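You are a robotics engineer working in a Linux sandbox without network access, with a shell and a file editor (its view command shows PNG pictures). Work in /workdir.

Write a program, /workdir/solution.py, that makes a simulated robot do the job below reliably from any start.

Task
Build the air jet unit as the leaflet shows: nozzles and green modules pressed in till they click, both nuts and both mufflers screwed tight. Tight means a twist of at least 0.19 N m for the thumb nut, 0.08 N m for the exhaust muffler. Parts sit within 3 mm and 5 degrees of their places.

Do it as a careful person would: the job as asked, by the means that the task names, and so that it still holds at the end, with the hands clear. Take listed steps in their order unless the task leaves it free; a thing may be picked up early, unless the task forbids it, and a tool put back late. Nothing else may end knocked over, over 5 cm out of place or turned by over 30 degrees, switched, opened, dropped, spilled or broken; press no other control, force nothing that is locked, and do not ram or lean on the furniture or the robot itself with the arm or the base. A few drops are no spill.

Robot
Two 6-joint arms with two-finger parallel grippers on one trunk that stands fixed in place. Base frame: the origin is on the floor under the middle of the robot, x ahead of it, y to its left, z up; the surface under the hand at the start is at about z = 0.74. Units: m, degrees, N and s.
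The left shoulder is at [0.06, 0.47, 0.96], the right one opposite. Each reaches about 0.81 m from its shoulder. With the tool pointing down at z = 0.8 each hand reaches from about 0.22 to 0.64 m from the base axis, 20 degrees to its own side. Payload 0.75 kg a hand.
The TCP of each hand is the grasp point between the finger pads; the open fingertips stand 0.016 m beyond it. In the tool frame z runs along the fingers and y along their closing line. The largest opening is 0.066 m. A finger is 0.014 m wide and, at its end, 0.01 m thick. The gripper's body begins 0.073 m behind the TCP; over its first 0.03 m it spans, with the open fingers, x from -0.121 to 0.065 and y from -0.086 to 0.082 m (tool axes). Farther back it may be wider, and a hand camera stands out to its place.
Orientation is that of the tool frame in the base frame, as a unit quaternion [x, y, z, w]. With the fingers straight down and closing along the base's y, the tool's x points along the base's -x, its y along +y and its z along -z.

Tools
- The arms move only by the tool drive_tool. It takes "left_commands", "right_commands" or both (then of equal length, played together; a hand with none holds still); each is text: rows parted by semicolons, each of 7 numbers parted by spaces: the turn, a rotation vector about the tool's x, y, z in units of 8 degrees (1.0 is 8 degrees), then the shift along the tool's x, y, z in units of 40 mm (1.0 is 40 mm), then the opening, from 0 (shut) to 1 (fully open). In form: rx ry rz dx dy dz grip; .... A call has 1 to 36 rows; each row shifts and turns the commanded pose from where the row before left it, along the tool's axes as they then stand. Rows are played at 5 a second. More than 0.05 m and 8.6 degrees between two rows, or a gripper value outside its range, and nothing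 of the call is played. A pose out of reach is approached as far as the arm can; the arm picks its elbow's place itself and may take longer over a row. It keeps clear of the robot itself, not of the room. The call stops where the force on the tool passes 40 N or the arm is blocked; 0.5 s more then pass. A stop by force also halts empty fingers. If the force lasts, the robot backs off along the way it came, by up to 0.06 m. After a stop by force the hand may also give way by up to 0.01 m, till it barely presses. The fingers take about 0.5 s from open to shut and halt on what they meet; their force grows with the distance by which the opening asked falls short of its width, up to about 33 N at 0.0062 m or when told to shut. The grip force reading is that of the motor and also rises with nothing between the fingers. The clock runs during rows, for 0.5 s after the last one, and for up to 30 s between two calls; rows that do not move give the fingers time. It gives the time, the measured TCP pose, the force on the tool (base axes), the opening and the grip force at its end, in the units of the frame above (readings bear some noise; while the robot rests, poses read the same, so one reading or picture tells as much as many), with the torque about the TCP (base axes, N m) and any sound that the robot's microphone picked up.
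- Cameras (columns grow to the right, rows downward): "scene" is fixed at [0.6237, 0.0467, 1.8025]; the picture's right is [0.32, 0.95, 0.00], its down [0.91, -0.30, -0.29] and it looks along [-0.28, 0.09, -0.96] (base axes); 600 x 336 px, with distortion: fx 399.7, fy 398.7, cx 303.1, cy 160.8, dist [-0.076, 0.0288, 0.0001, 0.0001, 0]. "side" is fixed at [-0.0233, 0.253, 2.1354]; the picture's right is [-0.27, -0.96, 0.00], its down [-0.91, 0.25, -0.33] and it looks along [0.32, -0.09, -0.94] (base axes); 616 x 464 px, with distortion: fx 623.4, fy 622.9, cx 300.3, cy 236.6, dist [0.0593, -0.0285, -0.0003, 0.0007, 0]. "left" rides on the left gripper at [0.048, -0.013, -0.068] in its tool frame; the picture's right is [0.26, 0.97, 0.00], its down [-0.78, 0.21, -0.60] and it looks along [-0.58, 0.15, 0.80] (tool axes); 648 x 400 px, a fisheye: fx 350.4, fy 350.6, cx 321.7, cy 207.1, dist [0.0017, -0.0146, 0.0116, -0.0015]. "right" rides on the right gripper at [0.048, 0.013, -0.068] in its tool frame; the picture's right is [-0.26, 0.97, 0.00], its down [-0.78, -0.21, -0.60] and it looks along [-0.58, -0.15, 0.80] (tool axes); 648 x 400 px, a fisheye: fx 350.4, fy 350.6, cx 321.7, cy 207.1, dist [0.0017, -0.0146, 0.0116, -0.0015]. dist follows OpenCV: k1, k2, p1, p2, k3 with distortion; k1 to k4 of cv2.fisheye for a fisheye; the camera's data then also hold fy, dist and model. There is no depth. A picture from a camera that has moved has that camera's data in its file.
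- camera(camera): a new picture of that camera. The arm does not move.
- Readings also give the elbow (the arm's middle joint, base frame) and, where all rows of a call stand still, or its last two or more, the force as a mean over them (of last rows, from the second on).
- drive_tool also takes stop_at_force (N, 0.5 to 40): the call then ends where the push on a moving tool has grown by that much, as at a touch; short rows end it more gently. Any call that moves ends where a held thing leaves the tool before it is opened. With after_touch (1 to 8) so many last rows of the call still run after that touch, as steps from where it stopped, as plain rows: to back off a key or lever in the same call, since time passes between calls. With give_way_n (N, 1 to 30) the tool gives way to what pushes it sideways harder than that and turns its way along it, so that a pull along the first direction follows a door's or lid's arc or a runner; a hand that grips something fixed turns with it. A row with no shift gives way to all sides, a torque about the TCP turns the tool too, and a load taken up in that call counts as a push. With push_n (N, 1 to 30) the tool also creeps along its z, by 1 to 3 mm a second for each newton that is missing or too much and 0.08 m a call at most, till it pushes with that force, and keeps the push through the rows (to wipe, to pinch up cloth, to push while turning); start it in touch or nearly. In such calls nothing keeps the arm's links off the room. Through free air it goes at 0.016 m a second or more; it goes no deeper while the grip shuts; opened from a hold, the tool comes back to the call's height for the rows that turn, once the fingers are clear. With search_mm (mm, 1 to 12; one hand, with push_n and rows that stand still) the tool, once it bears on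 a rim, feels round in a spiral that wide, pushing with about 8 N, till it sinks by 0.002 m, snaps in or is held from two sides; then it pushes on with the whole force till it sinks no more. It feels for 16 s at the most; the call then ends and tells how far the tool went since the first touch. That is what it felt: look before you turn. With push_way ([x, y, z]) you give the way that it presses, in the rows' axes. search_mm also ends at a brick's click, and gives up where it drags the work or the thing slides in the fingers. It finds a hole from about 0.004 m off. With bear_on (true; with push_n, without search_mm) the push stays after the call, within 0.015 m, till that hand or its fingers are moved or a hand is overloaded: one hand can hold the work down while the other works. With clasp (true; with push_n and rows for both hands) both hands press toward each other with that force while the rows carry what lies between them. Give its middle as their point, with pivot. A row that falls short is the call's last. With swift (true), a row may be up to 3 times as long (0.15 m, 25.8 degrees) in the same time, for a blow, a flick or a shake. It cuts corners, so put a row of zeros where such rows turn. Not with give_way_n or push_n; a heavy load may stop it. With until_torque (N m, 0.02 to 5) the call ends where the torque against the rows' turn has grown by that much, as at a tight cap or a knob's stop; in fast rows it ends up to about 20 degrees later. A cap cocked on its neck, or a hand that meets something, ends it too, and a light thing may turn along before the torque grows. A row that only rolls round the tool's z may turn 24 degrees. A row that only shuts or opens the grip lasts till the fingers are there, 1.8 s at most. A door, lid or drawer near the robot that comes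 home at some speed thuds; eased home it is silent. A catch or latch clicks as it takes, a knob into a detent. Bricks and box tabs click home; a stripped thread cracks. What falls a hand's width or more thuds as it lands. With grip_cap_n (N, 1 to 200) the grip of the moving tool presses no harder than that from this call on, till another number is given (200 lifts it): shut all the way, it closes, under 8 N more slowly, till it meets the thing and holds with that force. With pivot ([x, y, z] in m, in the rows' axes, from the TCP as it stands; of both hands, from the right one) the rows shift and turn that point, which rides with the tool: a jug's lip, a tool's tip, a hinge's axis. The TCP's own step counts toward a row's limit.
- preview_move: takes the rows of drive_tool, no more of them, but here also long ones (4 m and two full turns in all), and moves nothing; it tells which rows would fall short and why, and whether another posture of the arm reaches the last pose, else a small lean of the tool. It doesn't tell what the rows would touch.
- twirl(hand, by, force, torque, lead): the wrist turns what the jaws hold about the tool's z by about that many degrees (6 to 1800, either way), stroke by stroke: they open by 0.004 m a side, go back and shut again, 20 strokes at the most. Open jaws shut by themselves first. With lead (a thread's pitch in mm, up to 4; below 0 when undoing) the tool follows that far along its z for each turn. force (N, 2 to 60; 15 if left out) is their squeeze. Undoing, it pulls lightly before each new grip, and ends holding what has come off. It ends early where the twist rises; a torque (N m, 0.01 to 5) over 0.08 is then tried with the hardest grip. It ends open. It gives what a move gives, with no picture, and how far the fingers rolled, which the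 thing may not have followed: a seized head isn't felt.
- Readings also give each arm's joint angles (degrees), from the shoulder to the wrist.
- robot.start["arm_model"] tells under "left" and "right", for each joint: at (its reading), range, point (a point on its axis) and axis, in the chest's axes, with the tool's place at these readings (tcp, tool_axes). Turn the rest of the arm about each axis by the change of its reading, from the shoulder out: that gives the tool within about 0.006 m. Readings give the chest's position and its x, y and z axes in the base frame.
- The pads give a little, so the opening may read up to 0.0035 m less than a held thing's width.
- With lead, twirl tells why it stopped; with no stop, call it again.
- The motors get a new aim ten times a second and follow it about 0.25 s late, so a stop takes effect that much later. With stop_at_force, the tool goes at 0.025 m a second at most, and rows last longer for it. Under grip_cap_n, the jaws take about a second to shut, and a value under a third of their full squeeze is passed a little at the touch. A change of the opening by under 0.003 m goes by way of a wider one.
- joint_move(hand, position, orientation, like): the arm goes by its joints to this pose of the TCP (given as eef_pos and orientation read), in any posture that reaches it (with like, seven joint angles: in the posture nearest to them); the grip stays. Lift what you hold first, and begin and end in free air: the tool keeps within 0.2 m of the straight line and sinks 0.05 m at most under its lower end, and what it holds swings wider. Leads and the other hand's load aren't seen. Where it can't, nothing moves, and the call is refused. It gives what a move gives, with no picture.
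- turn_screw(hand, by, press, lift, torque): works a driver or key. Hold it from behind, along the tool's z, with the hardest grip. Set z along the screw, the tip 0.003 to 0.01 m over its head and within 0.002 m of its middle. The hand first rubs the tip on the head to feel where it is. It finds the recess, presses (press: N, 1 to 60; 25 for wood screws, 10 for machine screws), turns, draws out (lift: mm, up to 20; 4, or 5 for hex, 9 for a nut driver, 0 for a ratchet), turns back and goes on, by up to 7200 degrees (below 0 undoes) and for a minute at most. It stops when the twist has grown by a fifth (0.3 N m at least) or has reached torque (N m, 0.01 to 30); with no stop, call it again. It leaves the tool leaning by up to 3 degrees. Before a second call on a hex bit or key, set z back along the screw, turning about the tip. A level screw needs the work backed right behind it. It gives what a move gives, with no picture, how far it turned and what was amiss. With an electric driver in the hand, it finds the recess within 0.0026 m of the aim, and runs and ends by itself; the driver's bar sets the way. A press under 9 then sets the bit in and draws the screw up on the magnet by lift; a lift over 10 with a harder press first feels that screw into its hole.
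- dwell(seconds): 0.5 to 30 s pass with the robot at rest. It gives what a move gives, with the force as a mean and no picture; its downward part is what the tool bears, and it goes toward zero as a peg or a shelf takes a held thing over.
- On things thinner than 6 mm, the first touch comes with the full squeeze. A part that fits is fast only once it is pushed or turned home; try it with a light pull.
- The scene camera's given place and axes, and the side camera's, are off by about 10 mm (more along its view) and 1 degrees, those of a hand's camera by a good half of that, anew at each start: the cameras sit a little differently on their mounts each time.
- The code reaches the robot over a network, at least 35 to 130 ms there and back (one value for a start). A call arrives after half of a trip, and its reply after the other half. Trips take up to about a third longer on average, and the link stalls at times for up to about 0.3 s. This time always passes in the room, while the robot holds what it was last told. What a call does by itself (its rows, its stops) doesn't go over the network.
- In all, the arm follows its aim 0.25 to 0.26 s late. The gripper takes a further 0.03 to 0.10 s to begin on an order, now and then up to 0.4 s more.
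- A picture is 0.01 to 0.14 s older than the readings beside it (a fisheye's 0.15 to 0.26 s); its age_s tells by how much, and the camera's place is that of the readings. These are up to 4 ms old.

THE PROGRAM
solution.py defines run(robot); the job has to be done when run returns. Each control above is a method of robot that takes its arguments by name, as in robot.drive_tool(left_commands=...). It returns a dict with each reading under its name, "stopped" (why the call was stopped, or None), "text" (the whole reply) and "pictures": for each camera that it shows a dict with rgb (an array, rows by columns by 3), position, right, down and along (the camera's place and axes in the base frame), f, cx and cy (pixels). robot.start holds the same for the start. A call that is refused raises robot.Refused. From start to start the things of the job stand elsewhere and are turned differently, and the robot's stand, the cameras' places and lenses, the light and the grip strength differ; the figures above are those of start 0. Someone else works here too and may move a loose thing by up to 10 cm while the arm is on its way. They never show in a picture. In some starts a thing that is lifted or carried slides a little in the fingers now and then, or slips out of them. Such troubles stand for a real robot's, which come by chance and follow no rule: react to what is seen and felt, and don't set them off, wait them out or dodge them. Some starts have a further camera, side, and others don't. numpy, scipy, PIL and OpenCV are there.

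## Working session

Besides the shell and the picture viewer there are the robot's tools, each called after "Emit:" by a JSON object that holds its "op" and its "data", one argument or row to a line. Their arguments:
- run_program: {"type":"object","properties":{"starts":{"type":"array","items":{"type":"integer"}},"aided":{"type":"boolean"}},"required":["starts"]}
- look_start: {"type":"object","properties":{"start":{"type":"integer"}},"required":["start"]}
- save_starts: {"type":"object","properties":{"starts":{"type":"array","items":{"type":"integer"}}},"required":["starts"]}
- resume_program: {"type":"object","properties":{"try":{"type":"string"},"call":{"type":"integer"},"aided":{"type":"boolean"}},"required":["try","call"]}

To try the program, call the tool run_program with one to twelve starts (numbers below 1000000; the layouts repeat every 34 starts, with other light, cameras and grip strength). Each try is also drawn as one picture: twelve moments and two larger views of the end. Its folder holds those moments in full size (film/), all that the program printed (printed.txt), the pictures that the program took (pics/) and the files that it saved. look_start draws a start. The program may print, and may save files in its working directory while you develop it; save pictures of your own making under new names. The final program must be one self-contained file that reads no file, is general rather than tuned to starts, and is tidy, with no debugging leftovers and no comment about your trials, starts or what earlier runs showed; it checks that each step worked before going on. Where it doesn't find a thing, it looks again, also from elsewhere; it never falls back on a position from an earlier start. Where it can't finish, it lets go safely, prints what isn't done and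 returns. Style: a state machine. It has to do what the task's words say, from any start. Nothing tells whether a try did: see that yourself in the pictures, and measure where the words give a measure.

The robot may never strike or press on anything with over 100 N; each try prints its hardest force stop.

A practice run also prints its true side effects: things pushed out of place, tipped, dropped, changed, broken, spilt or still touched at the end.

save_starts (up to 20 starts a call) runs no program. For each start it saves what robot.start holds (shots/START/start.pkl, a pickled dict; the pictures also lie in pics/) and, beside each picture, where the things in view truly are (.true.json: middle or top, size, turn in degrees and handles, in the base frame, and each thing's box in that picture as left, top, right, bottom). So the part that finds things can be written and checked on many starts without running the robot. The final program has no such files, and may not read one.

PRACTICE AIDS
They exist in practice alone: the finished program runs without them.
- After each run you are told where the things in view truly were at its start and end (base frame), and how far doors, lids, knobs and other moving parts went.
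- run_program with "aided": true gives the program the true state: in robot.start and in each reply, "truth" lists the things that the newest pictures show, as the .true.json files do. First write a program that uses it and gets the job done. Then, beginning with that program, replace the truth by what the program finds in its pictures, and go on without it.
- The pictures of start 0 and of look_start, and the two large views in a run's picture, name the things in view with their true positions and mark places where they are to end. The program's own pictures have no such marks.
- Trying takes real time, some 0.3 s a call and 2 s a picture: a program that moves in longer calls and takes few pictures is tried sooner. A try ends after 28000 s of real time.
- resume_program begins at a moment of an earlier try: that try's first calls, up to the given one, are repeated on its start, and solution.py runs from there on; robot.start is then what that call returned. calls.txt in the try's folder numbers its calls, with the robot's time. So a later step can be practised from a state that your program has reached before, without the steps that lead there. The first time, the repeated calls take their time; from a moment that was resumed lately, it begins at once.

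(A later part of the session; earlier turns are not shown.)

View /workdir/v/a.png

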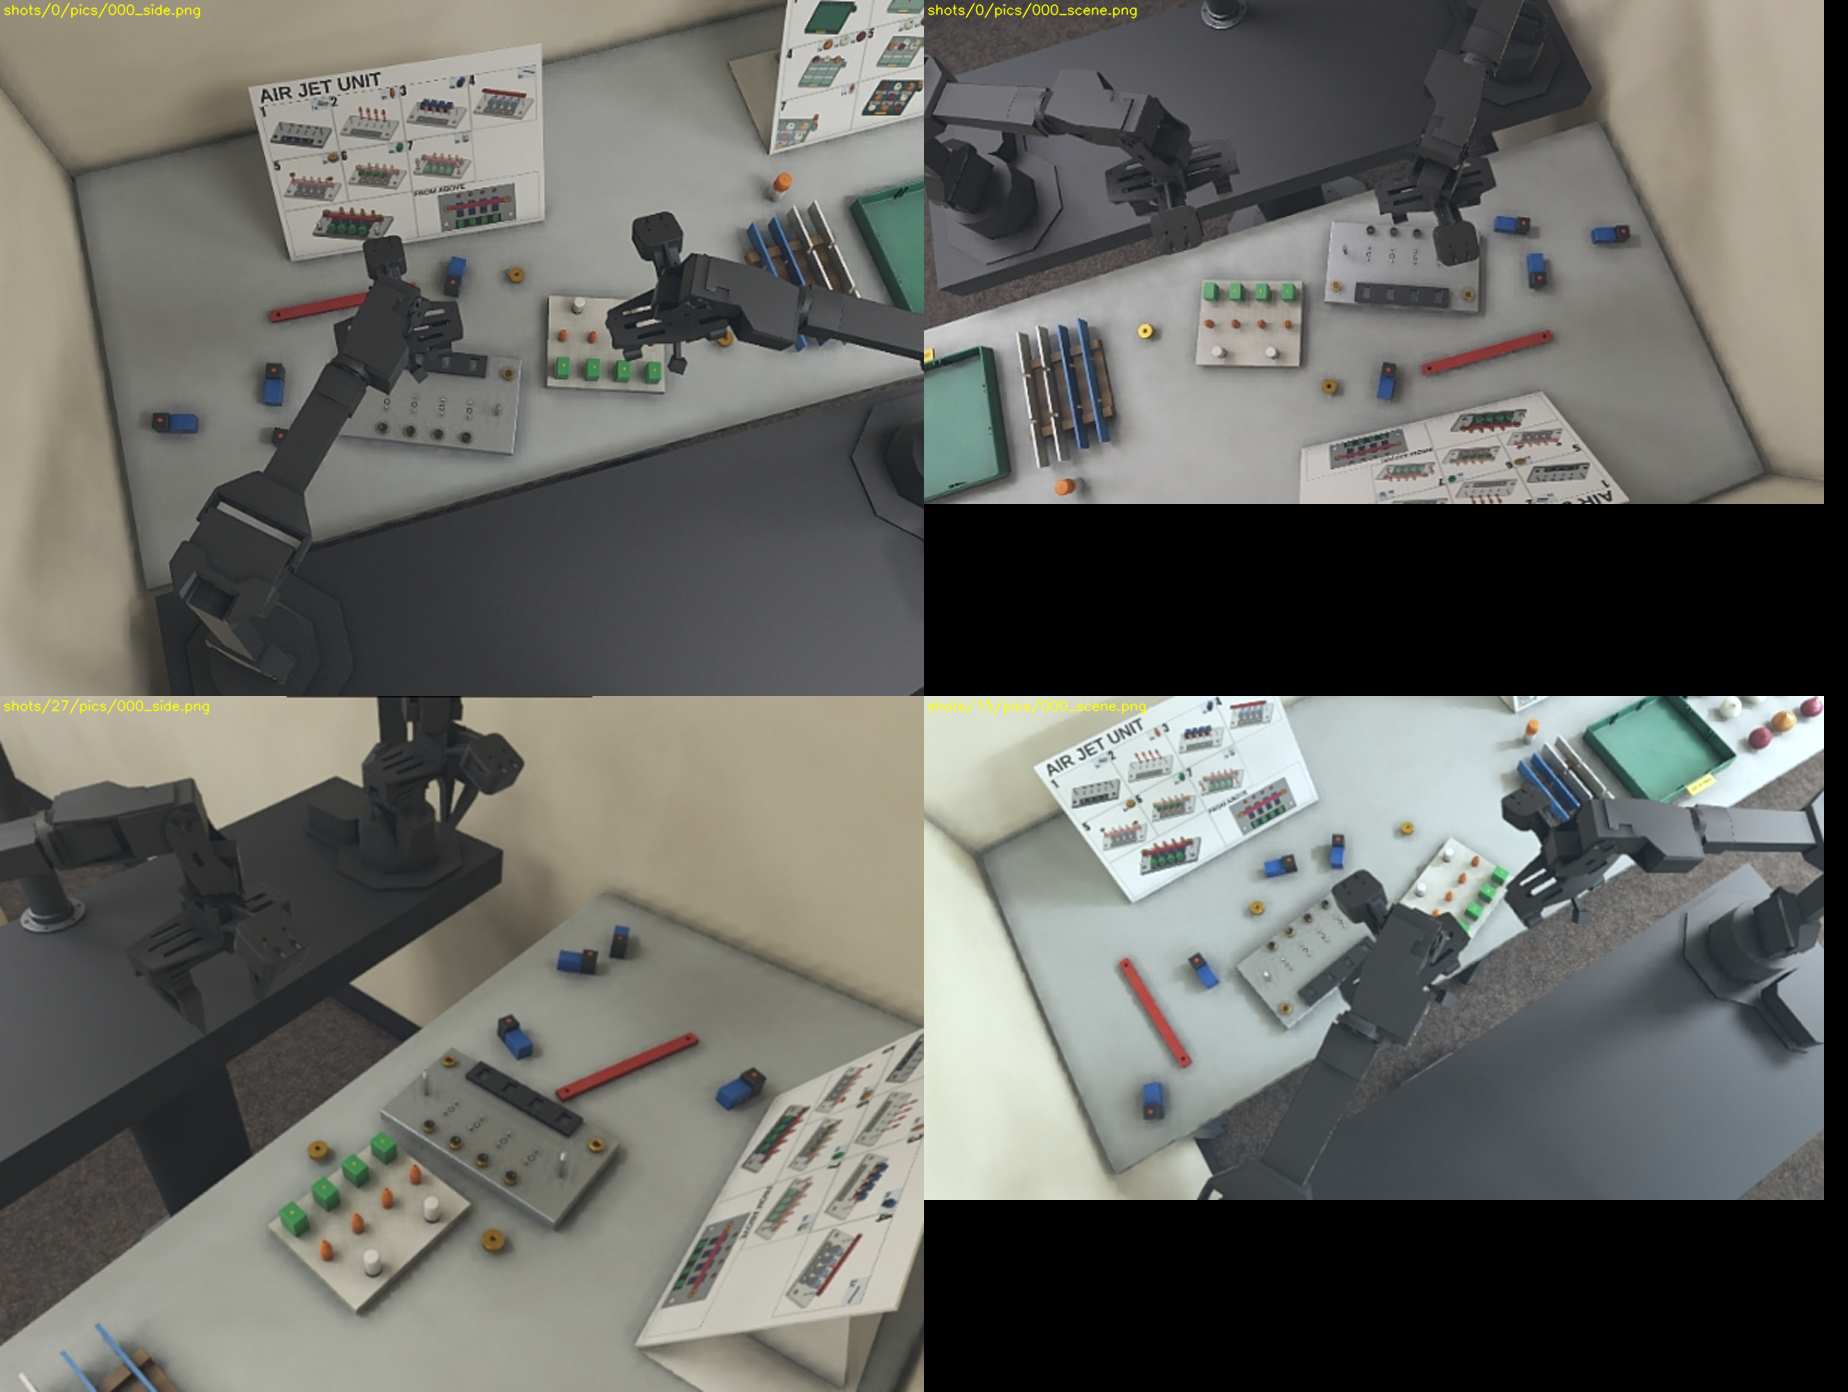

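```bash
cd /workdir && wc -l src/*.py exp.py tools/*.py solution.py && cat src/_dev.py src/a_geom.py src/b_vision.py
```

```text
   19 src/_dev.py
  148 src/a_geom.py
  215 src/b_vision.py
   60 src/c_kin.py
   56 src/d_hand.py
   44 src/e_parts.py
   66 src/f_world.py
  158 src/g_arm.py
   36 src/h_sight.py
   69 exp.py
   13 tools/data5.py
   11 tools/dbg.py
   50 tools/geofit.py
   10 tools/kin.py
   17 tools/ortho.py
   18 tools/plot.py
   14 tools/sheet.py
    7 tools/truth.py
   50 solution.py
 1061 total
import pickle, time
import numpy as np, cv2
DATA = []
np.set_printoptions(suppress=True, linewidth=200)
def log(*a):
    print(*[np.round(x, 2) if isinstance(x, (np.ndarray, float, np.floating)) else x for x in a], flush=True)
def extra(reply):
    return ' | '.join(l for l in reply['text'].split('\n') if l and not l.startswith(('left_', 'right_', 'chest', 't:', 'left joints', 'right joints', 'truth')))
COUNT = [0]
def overlay(picture, tag, scale=1.0):
    im = np.clip(picture.rgb[..., ::-1] * 255, 0, 255).astype(np.uint8)
    if scale != 1: im = cv2.resize(im, None, fx=scale, fy=scale, interpolation=cv2.INTER_CUBIC)
    im = np.ascontiguousarray(im)
    for pixels, good in picture.marks:
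        for u, k in zip(pixels, good):
            cv2.circle(im, tuple(int(v) for v in ((u + .5) * scale - .5) * 16), 12, (0, 255, 0) if k else (255, 0, 255), -1, cv2.LINE_AA, 4)
    COUNT[0] += 1
    if tag: cv2.imwrite('o%03d_%s.jpg' % (COUNT[0], tag), im, [1, 90])
    return im
from _dev import *  # DEV
import math
from collections import namedtuple

import cv2
import numpy as np
from scipy.spatial.transform import Rotation

MM = 1e-3
DEG = math.pi / 180
UP = np.array([0.0, 0.0, 1.0])


# ------------------------------------------------------------------ poses

def pose(at=(0, 0, 0), turn=None):
    """A 4 x 4 pose from a place and a rotation matrix."""
    T = np.eye(4)
    T[:3, 3] = at
    if turn is not None:
        T[:3, :3] = turn
    return T


def spin(vector):
    return cv2.Rodrigues(np.asarray(vector, float))[0]


def spin_vector(R):
    return Rotation.from_matrix(R[:3, :3]).as_rotvec()


def flat(x=0.0, y=0.0, z=0.0, yaw=0.0):
    return pose((x, y, z), spin(UP * yaw))


def inv(T):
    return pose(-T[:3, :3].T @ T[:3, 3], T[:3, :3].T)


def apply(T, points):
    return np.asarray(points, float) @ T[:3, :3].T + T[:3, 3]


def nudge(step):
    """The pose of a small step: three shifts, then a rotation vector."""
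    return pose(step[:3], spin(step[3:]))


def step_of(T):
    return np.r_[T[:3, 3], spin_vector(T)]


def shifted(T, by):
    return pose(by) @ T


def yaw_of(T):
    return math.atan2(T[1, 0] - T[0, 1], T[0, 0] + T[1, 1])


def lean_of(T):
    return math.acos(np.clip(T[2, 2], -1, 1))


def wrap(angle, period=2 * math.pi):
    return (angle + period / 2) % period - period / 2


def unit(v):
    return v / (np.linalg.norm(v, axis=-1, keepdims=True) + 1e-12)


def norm(v):
    return float(np.linalg.norm(v))


# ----------------------------------------------------------------- solids

class Solid:
    """A convex solid spanned between two polygons, with points along its edges."""

    def __init__(self, low, high, paint, traced=True):
        low, high = np.array(low, float), np.array(high, float)
        n = len(low)
        nxt = np.roll(np.arange(n), -1)
        self.paint, self.traced = paint, traced
        self.corners = np.vstack([low, high])
        self.middle = self.corners.mean(0)
        self.radius = np.linalg.norm(self.corners - self.middle, axis=1).max()
        caps = [np.cross(ring - ring.mean(0), ring[nxt] - ring.mean(0)).sum(0) for ring in (low, high)]
        normals = unit(1e6 * np.vstack([np.cross(high[nxt] - low, high - low[nxt]), caps]))
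        on_face = np.vstack([(low + high + low[nxt] + high[nxt]) / 4, low.mean(0), high.mean(0)])
        normals *= np.sign(((on_face - self.middle) * normals).sum(1))[:, None]
        self.normals, self.offsets = normals, (on_face * normals).sum(1)
        edges = []
        for i, j in enumerate(nxt):
            edges += [(low[i], low[j], i, n), (high[i], high[j], i, n + 1), (low[j], high[j], i, j)]
        points, ways, faces = [], [], []
        for a, b, face, other in edges:
            length = norm(b - a)
            if length > 0.2 * MM:
                count = math.ceil(length / (1.2 * MM))
                points += [a + (b - a) * (k + 0.5) / count for k in range(count)]
                ways += [(b - a) / length] * count
                faces += [(face, other)] * count
        self.points, self.ways, self.faces = np.array(points), np.array(ways), np.array(faces)

    def outline(self, eye):
        """Points of the silhouette seen from eye, with their tangents and outward directions."""
        facing = self.normals @ eye > self.offsets
        keep = facing[self.faces[:, 0]] != facing[self.faces[:, 1]]
        return self.points[keep], self.ways[keep], self.normals[self.faces[keep]].sum(1)

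    def hit(self, eye, rays):
        """How far each ray runs till it enters the solid; inf where it misses."""
        depth = np.full(len(rays), np.inf)
        to = self.middle - eye
        near = np.flatnonzero(to @ to - (rays @ to) ** 2 < self.radius ** 2)
        if len(near):
            slope = rays[near] @ self.normals.T
            t = (self.offsets - self.normals @ eye) / np.where(np.abs(slope) < 1e-12, 1e-12, slope)
            enter = np.where(slope < 0, t, -np.inf).max(1)
            leave = np.where(slope >= 0, t, np.inf).min(1)
            depth[near] = np.where((enter < leave) & (enter > 0), enter, np.inf)
        return depth

    def distance(self, points):
        """A lower bound of each point's distance from the solid, below zero inside."""
        return (points @ self.normals.T - self.offsets).max(1)


def box(x, y, z0, z1, size_x, size_y, paint, traced=True):
    """A box, given in millimetres."""
    ring = np.array([[-1, -1], [1, -1], [1, 1], [-1, 1]]) * [size_x / 2, size_y / 2] + [x, y]
    return Solid(np.c_[ring, [z0] * 4] * MM, np.c_[ring, [z1] * 4] * MM, paint, traced)


def rod(x, y, z0, z1, across, paint, top=None, traced=True):
    """An upright cylinder, or a cone where the top's diameter is given, in millimetres."""
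    angles = np.arange(20) * math.pi / 10
    ring = np.c_[np.cos(angles), np.sin(angles)] * 0.504
    return Solid(np.c_[ring * across + [x, y], [z0] * 20] * MM,
                 np.c_[ring * (top or across) + [x, y], [z1] * 20] * MM, paint, traced)


def dot(x, y, z, across, paint, traced=True):
    return rod(x, y, z, z + 0.05, across, paint, traced=traced)
from a_geom import *


# --------------------------------------------------------------- pictures

PAINTS = {name: np.array(rgb) for name, rgb in dict(
    grey=(0.60, 0.60, 0.60), dark=(0.20, 0.20, 0.20), white=(0.68, 0.68, 0.68),
    brass=(0.55, 0.42, 0.15), orange=(0.58, 0.28, 0.14), red=(0.66, 0.24, 0.22),
    green=(0.20, 0.50, 0.28), blue=(0.20, 0.34, 0.60), finger=(0.18, 0.18, 0.18)).items()}


def contrast(inside, outside):
    """Colour weights under which the step from one paint to the other measures 1."""
    step = PAINTS[inside] - PAINTS.get(outside, PAINTS[inside])
    hue = step - step.mean()
    if norm(step) < 0.2:
        return np.zeros(3)
    weights = hue + step.mean() * (0.1 if norm(hue) > 0.1 else 1.0)
    return weights / (weights @ step)


CONTRAST = np.array([[contrast(a, b) for b in [*PAINTS, None]] for a in PAINTS])
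PAINT_INDEX = {name: k for k, name in enumerate([*PAINTS, None])}


class Picture:
    """One picture, balanced so that the table is a neutral grey, with its lens."""

    def __init__(self, shot):
        rgb = shot["rgb"].astype(np.float32)
        few = rgb[::4, ::4].reshape(-1, 3)
        level = few.mean(1)
        plain = (np.ptp(few, axis=1) < 0.3 * level) & (level > 0.55 * np.percentile(level, 90)) & (level < 240)
        grey = np.median(few[plain] if plain.sum() > 50 else few, axis=0)
        self.rgb = rgb * (0.6 / np.maximum(grey, 20)).astype(np.float32)
        self.size = np.array(rgb.shape[1::-1])
        self.marks = []  # DEV
        self.focal = np.array([shot["f"], shot.get("fy", shot["f"])])
        self.centre = np.array([shot["cx"], shot["cy"]])
        self.fisheye = shot.get("model") == "fisheye"
        dist = np.r_[np.ravel(shot.get("dist", [])), np.zeros(5)]
        self.bend = dist[:4] if self.fisheye else np.r_[dist[:2], dist[4], 0]
        self.given = pose(shot["position"], np.c_[shot["right"], shot["down"], shot["along"]])
        self.given[:3, :3] = Rotation.from_matrix(self.given[:3, :3]).as_matrix()

    def stretch(self, r):
        s = np.minimum(r * r, 2.0)
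        return 1 + s * (self.bend[0] + s * (self.bend[1] + s * (self.bend[2] + s * self.bend[3])))

    def project(self, points):
        """Pixels of points given in the camera's frame."""
        off = np.hypot(points[..., 0], points[..., 1]) + 1e-12
        r = np.arctan2(off, points[..., 2]) if self.fisheye else off / np.maximum(points[..., 2], 1e-3)
        return points[..., :2] * (r * self.stretch(r) / off)[..., None] * self.focal + self.centre

    def rays(self, pixels):
        """Unit rays, in the camera's frame, through pixels."""
        q = (np.asarray(pixels, float) - self.centre) / self.focal
        seen = np.linalg.norm(q, axis=-1) + 1e-12
        r = seen
        for _ in range(4):
            r = seen / self.stretch(r)
        angle = r if self.fisheye else np.arctan(r)
        return np.concatenate([q * (np.sin(angle) / seen)[..., None], np.cos(angle)[..., None]], -1)

    def inside(self, pixels, margin=3):
        return ((pixels >= margin) & (pixels <= self.size - 1 - margin)).all(-1)

    def sample(self, pixels):
        """Colours at an array of pixels with two leading dimensions."""
        return cv2.remap(self.rgb, pixels.astype(np.float32), None, cv2.INTER_LINEAR, borderMode=cv2.BORDER_REPLICATE)

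    def slopes(self, blur):
        """Colour gradients at that blur, scaled so that a clean step of 1 measures about 1."""
        soft = cv2.GaussianBlur(self.rgb, (0, 0), blur)
        gain = 2.5 * math.hypot(blur, 1.2) / 8
        return np.dstack([cv2.Sobel(soft, -1, 1, 0), cv2.Sobel(soft, -1, 0, 1)]) * gain


Body = namedtuple("Body", "solids at")
Fit = namedtuple("Fit", "step spread score count")


def first_hits(bodies, eye, rays):
    """For each ray the depth and the paint of what it meets first, the table by default."""
    depth = np.full(len(rays), np.inf)
    paint = np.full(len(rays), PAINT_INDEX["grey"])
    for solids, at in bodies:
        local_eye, local_rays = apply(inv(at), eye), rays @ at[:3, :3]
        for solid in solids:
            d = solid.hit(local_eye, local_rays)
            nearer = d < depth
            depth[nearer], paint[nearer] = d[nearer], PAINT_INDEX[solid.paint]
    return depth, paint


class Outline:
    """The colour edges that some bodies should show in a picture, once moved by a step about a pivot."""

    def __init__(self, picture, camera, bodies, others, pivot, step, gap=3.0):
        self.picture, self.pivot = picture, inv(camera) @ pivot
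        move = pivot @ nudge(step) @ inv(pivot)
        bodies = [Body(solids, move @ at) for solids, at in bodies]
        eye = camera[:3, 3]
        found = [(np.zeros((0, 3)),) * 3 + (np.zeros(0, int),)]
        for solids, at in bodies:
            local_eye = apply(inv(at), eye)
            for solid in solids:
                if solid.traced:
                    p, way, out = solid.outline(local_eye)
                    found.append((apply(at, p), way @ at[:3, :3].T, out @ at[:3, :3].T,
                                  np.full(len(p), PAINT_INDEX[solid.paint])))
        points, ways, outs, paints = (np.concatenate(part) for part in zip(*found))
        pixels, ahead, outside = (picture.project(apply(inv(camera), points + d * 1e-4)) for d in (0, ways, outs))
        normals = unit(ahead - pixels)[:, ::-1] * [1, -1]
        normals *= np.sign(((outside - pixels) * normals).sum(1))[:, None]
        keep = np.flatnonzero(picture.inside(pixels, 4))
        cell = (np.floor(pixels[keep] / gap) @ [1, 1000] * 10 + paints[keep]) * 2 + (normals[keep] @ [0.6, 0.8] > 0)
        keep = keep[np.unique(cell, return_index=True)[1]]
        points, pixels, normals, paints = points[keep], pixels[keep], normals[keep], paints[keep]
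        probes = np.vstack([pixels - normals * 1.2, pixels + normals * 0.5, pixels + normals * 2.5])
        depth, paint = first_hits([*bodies, *others], eye, picture.rays(probes) @ camera[:3, :3].T)
        depth, paint = depth.reshape(3, -1), paint.reshape(3, -1)
        far = np.linalg.norm(points - eye, axis=1)
        weights = CONTRAST[paints, paint[1]]
        keep = ((paint[0] == paints) & (paint[1] == paint[2]) & (depth.min(0) > far - 12 * MM)
                & (depth[1] > far - 1.5 * MM) & weights.any(1))
        self.points = apply(inv(move @ pivot), points[keep])
        self.normals, self.weights = normals[keep], weights[keep]

    def pixels(self, step):
        return self.picture.project(apply(self.pivot @ nudge(step), self.points))

    def linear(self, step):
        """The pixels after a step, and their derivatives by that step."""
        at = [self.pixels(step + d) for d in np.vstack([np.zeros(6), np.eye(6) * 1e-5])]
        return at[0], np.stack([(a - at[0]) * 1e5 for a in at[1:]], -1)

    def scan(self, step, spread):
        """The best step on a grid of those shifts along x and y and turns about z that the spread allows."""
        some = slice(None, None, max(1, len(self.points) // 160))
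        probe = (self.normals[some, :, None] * self.weights[some, None, :]).reshape(-1, 6).astype(np.float32)
        slope = np.abs(self.linear(step)[1][some])
        sigma = np.sqrt(np.diag(spread))
        reach, turn = 2.5 * sigma[:2].max(), 2.5 * sigma[5]
        per_metre = np.median(slope[:, :, :2].max((1, 2)))
        per_radian = np.percentile(slope[:, :, 5].max(1), 80)
        if max(reach * per_metre, turn * per_radian) < 6:
            return step
        blur = max(1.5, reach * per_metre / 16)
        slopes = self.picture.slopes(blur)
        shifts = np.linspace(-reach, reach, 2 * math.ceil(reach * per_metre / blur / 1.3) + 1)
        turns = np.linspace(-turn, turn, 2 * min(10, int(turn * per_radian / blur / 2 + 0.5)) + 1)
        grid = np.stack(np.meshgrid(shifts, shifts, [0.0]), -1).reshape(-1, 3)
        best = (-np.inf, step)
        for yaw in turns - turns.mean():
            turned = step + [0, 0, 0, 0, 0, yaw]
            pixels = self.picture.project(apply(self.pivot, apply(nudge(turned), self.points[some]) + grid[:, None]))
            u, v = np.moveaxis(np.clip(np.rint(pixels), 0, self.picture.size - 1).astype(int), -1, 0)
            strength = -np.einsum("hnk,nk->hn", slopes[v, u], probe) * self.picture.inside(pixels)
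            score = np.clip(strength, -0.2, 0.6).mean(1)
            score -= 0.004 * (((grid / sigma[:3]) ** 2).sum(1) + (yaw / sigma[5]) ** 2)
            k = score.argmax()
            if score[k] > best[0]:
                best = (score[k], turned + np.r_[grid[k], 0, 0, 0])
        return best[1]

    def edges(self, step, reach):
        """Along each normal: how far off the likeliest edge lies, how strong it is, and how a step moves it."""
        pixels, slope = self.linear(step)
        run = np.arange(-reach - 2.0, reach + 2.01, 0.5)
        line = pixels[:, None] + self.normals[:, None] * run[:, None]
        side = (self.normals[:, ::-1] * [1, -1])[:, None]
        colours = sum(self.picture.sample(line + side * k) for k in (-1, 0, 1)) / 3
        level = np.einsum("nsk,nk->ns", colours, self.weights)
        drop = (level[:, :-6] + level[:, 1:-5] - level[:, 5:-1] - level[:, 6:]) * 0.7
        run = run[3:-3]
        mid = drop[:, 1:-1]
        peaks = np.where((mid >= drop[:, :-2]) & (mid > drop[:, 2:]), mid, 0)
        k = (np.minimum(peaks, 1.0) * np.exp(-0.5 * (run[1:-1] / reach) ** 2)).argmax(1)
        rows = np.arange(len(k))
        before, peak, after = drop[rows, k], drop[rows, k + 1], drop[rows, k + 2]
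        fine = np.clip(0.5 * (after - before) / np.maximum(2 * peak - before - after, 1e-6), -1, 1)
        strength = peaks[rows, k] * self.picture.inside(pixels)
        return run[k + 1] + 0.5 * fine, strength, np.einsum("nk,nkj->nj", self.normals, slope)


def match(picture, camera, bodies, others, pivot, spread, start=np.zeros(6), search=True):
    """The step about the pivot that lays the bodies best on the picture; spread is its covariance beforehand."""
    step, prior = np.array(start, float), np.linalg.inv(spread)
    traced_at = None
    for reach in (0, 8, 5, 3, 2.5) if search else (5, 3, 2.5):
        if traced_at is None or np.abs(outline.pixels(step) - outline.pixels(traced_at)).max() > 6:
            outline, traced_at = Outline(picture, camera, bodies, others, pivot, step), step
        if len(outline.points) < 8:
            return Fit(step, spread, 0.0, 0)
        if not reach:
            step = outline.scan(step, spread)
            continue
        offset, strength, slope = outline.edges(step, reach)
        trust = np.clip((strength - 0.12) / 0.4, 0, 1)
        change = np.zeros(6)
        for scale in (1.0, 0.6, 0.4, 0.3, 0.3):
            weight = trust / (1 + ((offset - slope @ change) / (scale * reach)) ** 2) ** 2 / 2
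            known = slope.T @ (slope * weight[:, None]) + prior
            change = np.linalg.solve(known, slope.T @ (weight * offset) - prior @ step)
        step = step + change
    good = (np.abs(offset - slope @ change) < 1.3) & (strength > 0.2)
    picture.marks.append((outline.pixels(step), good))  # DEV
    return Fit(step, np.linalg.inv(known), float(good.mean()), int(good.sum()))


def spread_of(shift, turn):
    """A step's covariance from its likely shifts (mm) and turns (degrees), one or three of each."""
    return np.diag(np.r_[np.broadcast_to(shift, 3) * MM, np.broadcast_to(turn, 3) * DEG] ** 2)
```

```bash
cd /workdir && cat src/c_kin.py src/d_hand.py src/e_parts.py
```

```text
from b_vision import *


# ------------------------------------------------------------- kinematics

SIDES = {"left": 1, "right": -1}
UPPER_ARM = np.array([0.0595, 0.0, 0.3])
FOREARM, WRIST_TO_TCP = 0.3, 0.1997
STRETCH = norm(UPPER_ARM) + FOREARM
TOOL_DOWN = np.diag([-1.0, 1.0, -1.0])
FLANGE = np.array([[0.0, 0.0, 1.0], [0.0, 1.0, 0.0], [-1.0, 0.0, 0.0]])


def about(axis, angle):
    return spin(np.eye(3)[axis] * angle)


def forward(shoulder, q):
    """The tool's pose for six joint angles, each counted right-handed along the arm."""
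    R = about(2, q[0]) @ about(1, q[1])
    elbow = shoulder + R @ UPPER_ARM
    R = R @ about(1, q[2])
    wrist = elbow + R[:, 0] * FOREARM
    R = R @ about(0, q[3]) @ about(1, q[4]) @ about(0, q[5]) @ FLANGE
    return pose(wrist + R[:, 2] * WRIST_TO_TCP, R)


def inverse(shoulder, T):
    """The elbow-up joint angles for a tool pose, and the shoulder's distance from the wrist."""
    wrist = T[:3, 3] - T[:3, 2] * WRIST_TO_TCP - shoulder
    span, upper = norm(wrist), norm(UPPER_ARM)
    lift = math.acos(np.clip((upper ** 2 + span ** 2 - FOREARM ** 2) / (2 * upper * span), -1, 1))
    bend = math.acos(np.clip((span ** 2 - upper ** 2 - FOREARM ** 2) / (2 * upper * FOREARM), -1, 1))
    crank = math.atan2(UPPER_ARM[2], UPPER_ARM[0])
    q0 = math.atan2(wrist[1], wrist[0])
    q1 = crank - lift - math.atan2(wrist[2], math.hypot(*wrist[:2]))
    q2 = bend - crank
    W = (about(2, q0) @ about(1, q1 + q2)).T @ T[:3, :3] @ FLANGE.T
    q = [q0, q1, q2, math.atan2(W[1, 0], -W[2, 0]), math.acos(np.clip(W[0, 0], -1, 1)), math.atan2(W[0, 1], W[0, 2])]
    return np.array(q), span


def lean_and_roll(shoulder, T):
    """A tool's attitude in the arm's plane: its lean from straight down, and its roll."""
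    out = T[:3, 3] - shoulder
    R = about(2, -math.atan2(out[1], out[0])) @ T[:3, :3] @ TOOL_DOWN
    lean = unit(np.cross(UP, R[:, 2])) * lean_of(R)
    return np.r_[lean[:2], yaw_of(spin(-lean) @ R)]


def glide(shoulder, a, b, share):
    """A pose on the straight way from a to b that turns the wrist clear of its end stop."""
    at = a[:3, 3] + (b[:3, 3] - a[:3, 3]) * share
    x, y, roll = lean_and_roll(shoulder, a) * (1 - share) + lean_and_roll(shoulder, b) * share
    out = at - shoulder
    return pose(at, about(2, math.atan2(out[1], out[0])) @ spin([x, y, 0]) @ about(2, roll) @ TOOL_DOWN)


def row(step, grip):
    return " ".join("%.5f" % v for v in [*step[3:] / (8 * DEG), *step[:3] / 0.04, grip])
from c_kin import *


# ---------------------------------------------------------------- the hand

FULL_OPENING = 0.066
TIP_X, TIP_Z = 4.0, 16.0


def finger_slice(z, width, side, grow=0.0):
    """A finger's cross-section at a height z (mm) in the tool's frame."""
    back = TIP_Z - z
    x, half = TIP_X - 0.091 * back, 5.0 + 0.268 * back + grow
    inner = width / MM / 2 + 0.098 * back - grow
    outer = inner + 1.65 + 0.348 * back + 2 * grow
    rim = half + 0.018 * back
    return np.array([[x + half, inner, z], [x - half, inner, z], [x - rim, outer, z], [x + rim, outer, z]]) * [MM, side * MM, MM]


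def finger_tips(width):
    """The fingers' ends, whose outline tells where the camera sits."""
    tips = [Solid(finger_slice(TIP_Z, width, side), finger_slice(-20, width, side), "finger") for side in (-1, 1)]
    for tip in tips:
        real = tip.faces.max(1) < 5
        tip.points, tip.ways, tip.faces = tip.points[real], tip.ways[real], tip.faces[real]
    return tips


def finger_shades(width):
    """The fingers and their roots, a little oversize: what they may hide from the camera."""
    shades = []
    for side in (-1, 1):
        shades.append(Solid(finger_slice(TIP_Z + 0.5, width, side, 0.3), finger_slice(-60, width, side, 1.0), None))
        shades.append(box(-2, side * (width / MM / 2 + 28), -70, -27, 40, 36, None))
    return shades


def nominal_mount(side):
    along, right = unit(np.array([-0.5767, 0.153 * side, 0.8025])), np.array([0.256 * side, 0.9667, 0])
    right = unit(right - along * (right @ along))
    return pose((0.0477, -0.0126 * side, -0.0681), np.c_[right, np.cross(along, right), along])


def find_mount(mount, shots):
    """The camera's pose on the hand, from pictures of the fingers at several openings."""
    spread, pivot = spread_of(5, 0.3), pose(mount[:3, 3])
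    prior = np.linalg.inv(spread)
    views = [(picture, mount, [Body(finger_tips(width), np.eye(4))], (), pivot) for picture, width in shots]
    guesses = [match(*view, spread, start=[0, 0, z, 0, 0, 0]) for view in views[:3] for z in (-0.008, 0, 0.008)]
    step = max(guesses, key=lambda fit: fit.score * fit.count).step
    for reach in (14, 9, 6, 4, 3, 2.5, 2.5):
        offset, strength, slope = (np.concatenate(part) for part in
                                   zip(*(Outline(*view, step).edges(step, reach) for view in views)))
        weight = np.clip((strength - 0.12) / 0.4, 0, 1) / (1 + (offset / (0.5 * reach)) ** 2) ** 2
        step = step + np.linalg.solve(prior + slope.T @ (slope * weight[:, None]), slope.T @ (weight * offset) - prior @ step)
    return inv(pivot @ nudge(step) @ inv(pivot)) @ mount, float(np.mean((np.abs(offset) < 1) & (strength > 0.2)))
from d_hand import *


# -------------------------------------------------------------- the parts

TABLE = 0.74
PITCHES = (-63, -21, 21, 63)

# A part's frame lies in the middle of its foot. hold is where the TCP takes it (mm),
# widths are those across its x and y (mm), turns tell after how many degrees it looks the same.
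Kind = namedtuple("Kind", "name solids hold widths turns")

NOZZLE = Kind("nozzle", [rod(0, 0, 0, 10, 8, "orange"), rod(0, 0, 10, 26, 14, "orange"),
                         rod(0, 0, 26, 39, 14, "orange", top=6.2), dot(0, 0, 39, 2.6, "dark")], (0, 0, 29), (14, 14), 0)
VALVE = Kind("valve", [box(0, 12, 0, 23.2, 23.9, 36, "blue"), box(0, -18, 0, 31.5, 23.4, 24, "dark"),
                       dot(0, -18.3, 33, 6.2, "red")], (0, 8, 22), (24, None), 360)
BAR = Kind("bar", [box(0, 0, 0, 10, 236, 18, "red"), dot(-105, 0, 10, 7.3, "dark"), dot(105, 0, 10, 7.3, "dark")],
           (0, 0, 18), (None, 18), 180)
NUT = Kind("nut", [rod(0, 0, 0, 6, 14, "brass"), rod(0, 0, 6, 16, 26, "brass"), dot(0, 0, 16, 7, "dark")],
           (0, 0, 21), (26, 26), 0)
MODULE = Kind("module", [box(0, 0, 0, 8, 12, 20, None, traced=False), box(0, 0, 8, 35.3, 19.1, 27.2, "green"),
                         dot(0, 0, 36, 3.6, "brass")], (0, 0, 32), (20, 28), 180)
MUFFLER = Kind("muffler", [rod(0, 0, 0, 7, 9.6, None, traced=False), rod(0, 0, 7, 11.6, 17.8, "dark"),
                           rod(0, 0, 11.6, 37, 17, "white")], (0, 0, 33), (17, 17), 0)

MANIFOLD = Kind("manifold", [
    box(0, 0, 0, 22, 270, 150, "grey", traced=False), box(0, -53, 22, 30.1, 163.8, 33.9, "dark"),
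    *(rod(x, 62, 22, 31.2, 14.5, "brass") for x in PITCHES), *(rod(x, 62, 31.2, 32.8, 13.7, "dark") for x in PITCHES),
    *(rod(x, -45, 22, 29.3, 17.6, "brass") for x in (-116, 116)), *(dot(x, -45, 29.3, 10, "dark") for x in (-116, 116)),
    *(rod(x, 18, 22, 67, 6, None, traced=False) for x in (-105, 105))], None, None, 360)
TRAY = Kind("tray", [box(-5, 0, 0, 14, 150, 180, "grey", traced=False)], None, None, 360)


def spot(x, y, z, yaw=0):
    return flat(x * MM, y * MM, z * MM, yaw * DEG)


# Where the parts stand in the tray, and where they are to end on the manifold, in the leaflet's order.
TRAY_SEATS = [*((NOZZLE, spot(0, y, 4)) for y in (-69, -23, 23, 69)),
              *((MODULE, spot(-55, y, 6, 90)) for y in (-69, -23, 23, 69)),
              *((MUFFLER, spot(50, y, 7)) for y in (-46, 46))]
UNIT_SEATS = [*((NOZZLE, spot(x, 62, 23)) for x in PITCHES), *((VALVE, spot(x, 6, 21.5)) for x in PITCHES),
              (BAR, spot(0, 18, 46)), *((NUT, spot(x, 18, 56)) for x in (-105, 105)),
              *((MODULE, spot(x, -53, 22)) for x in PITCHES), *((MUFFLER, spot(x, -45, 22.3)) for x in (-116, 116))]
```

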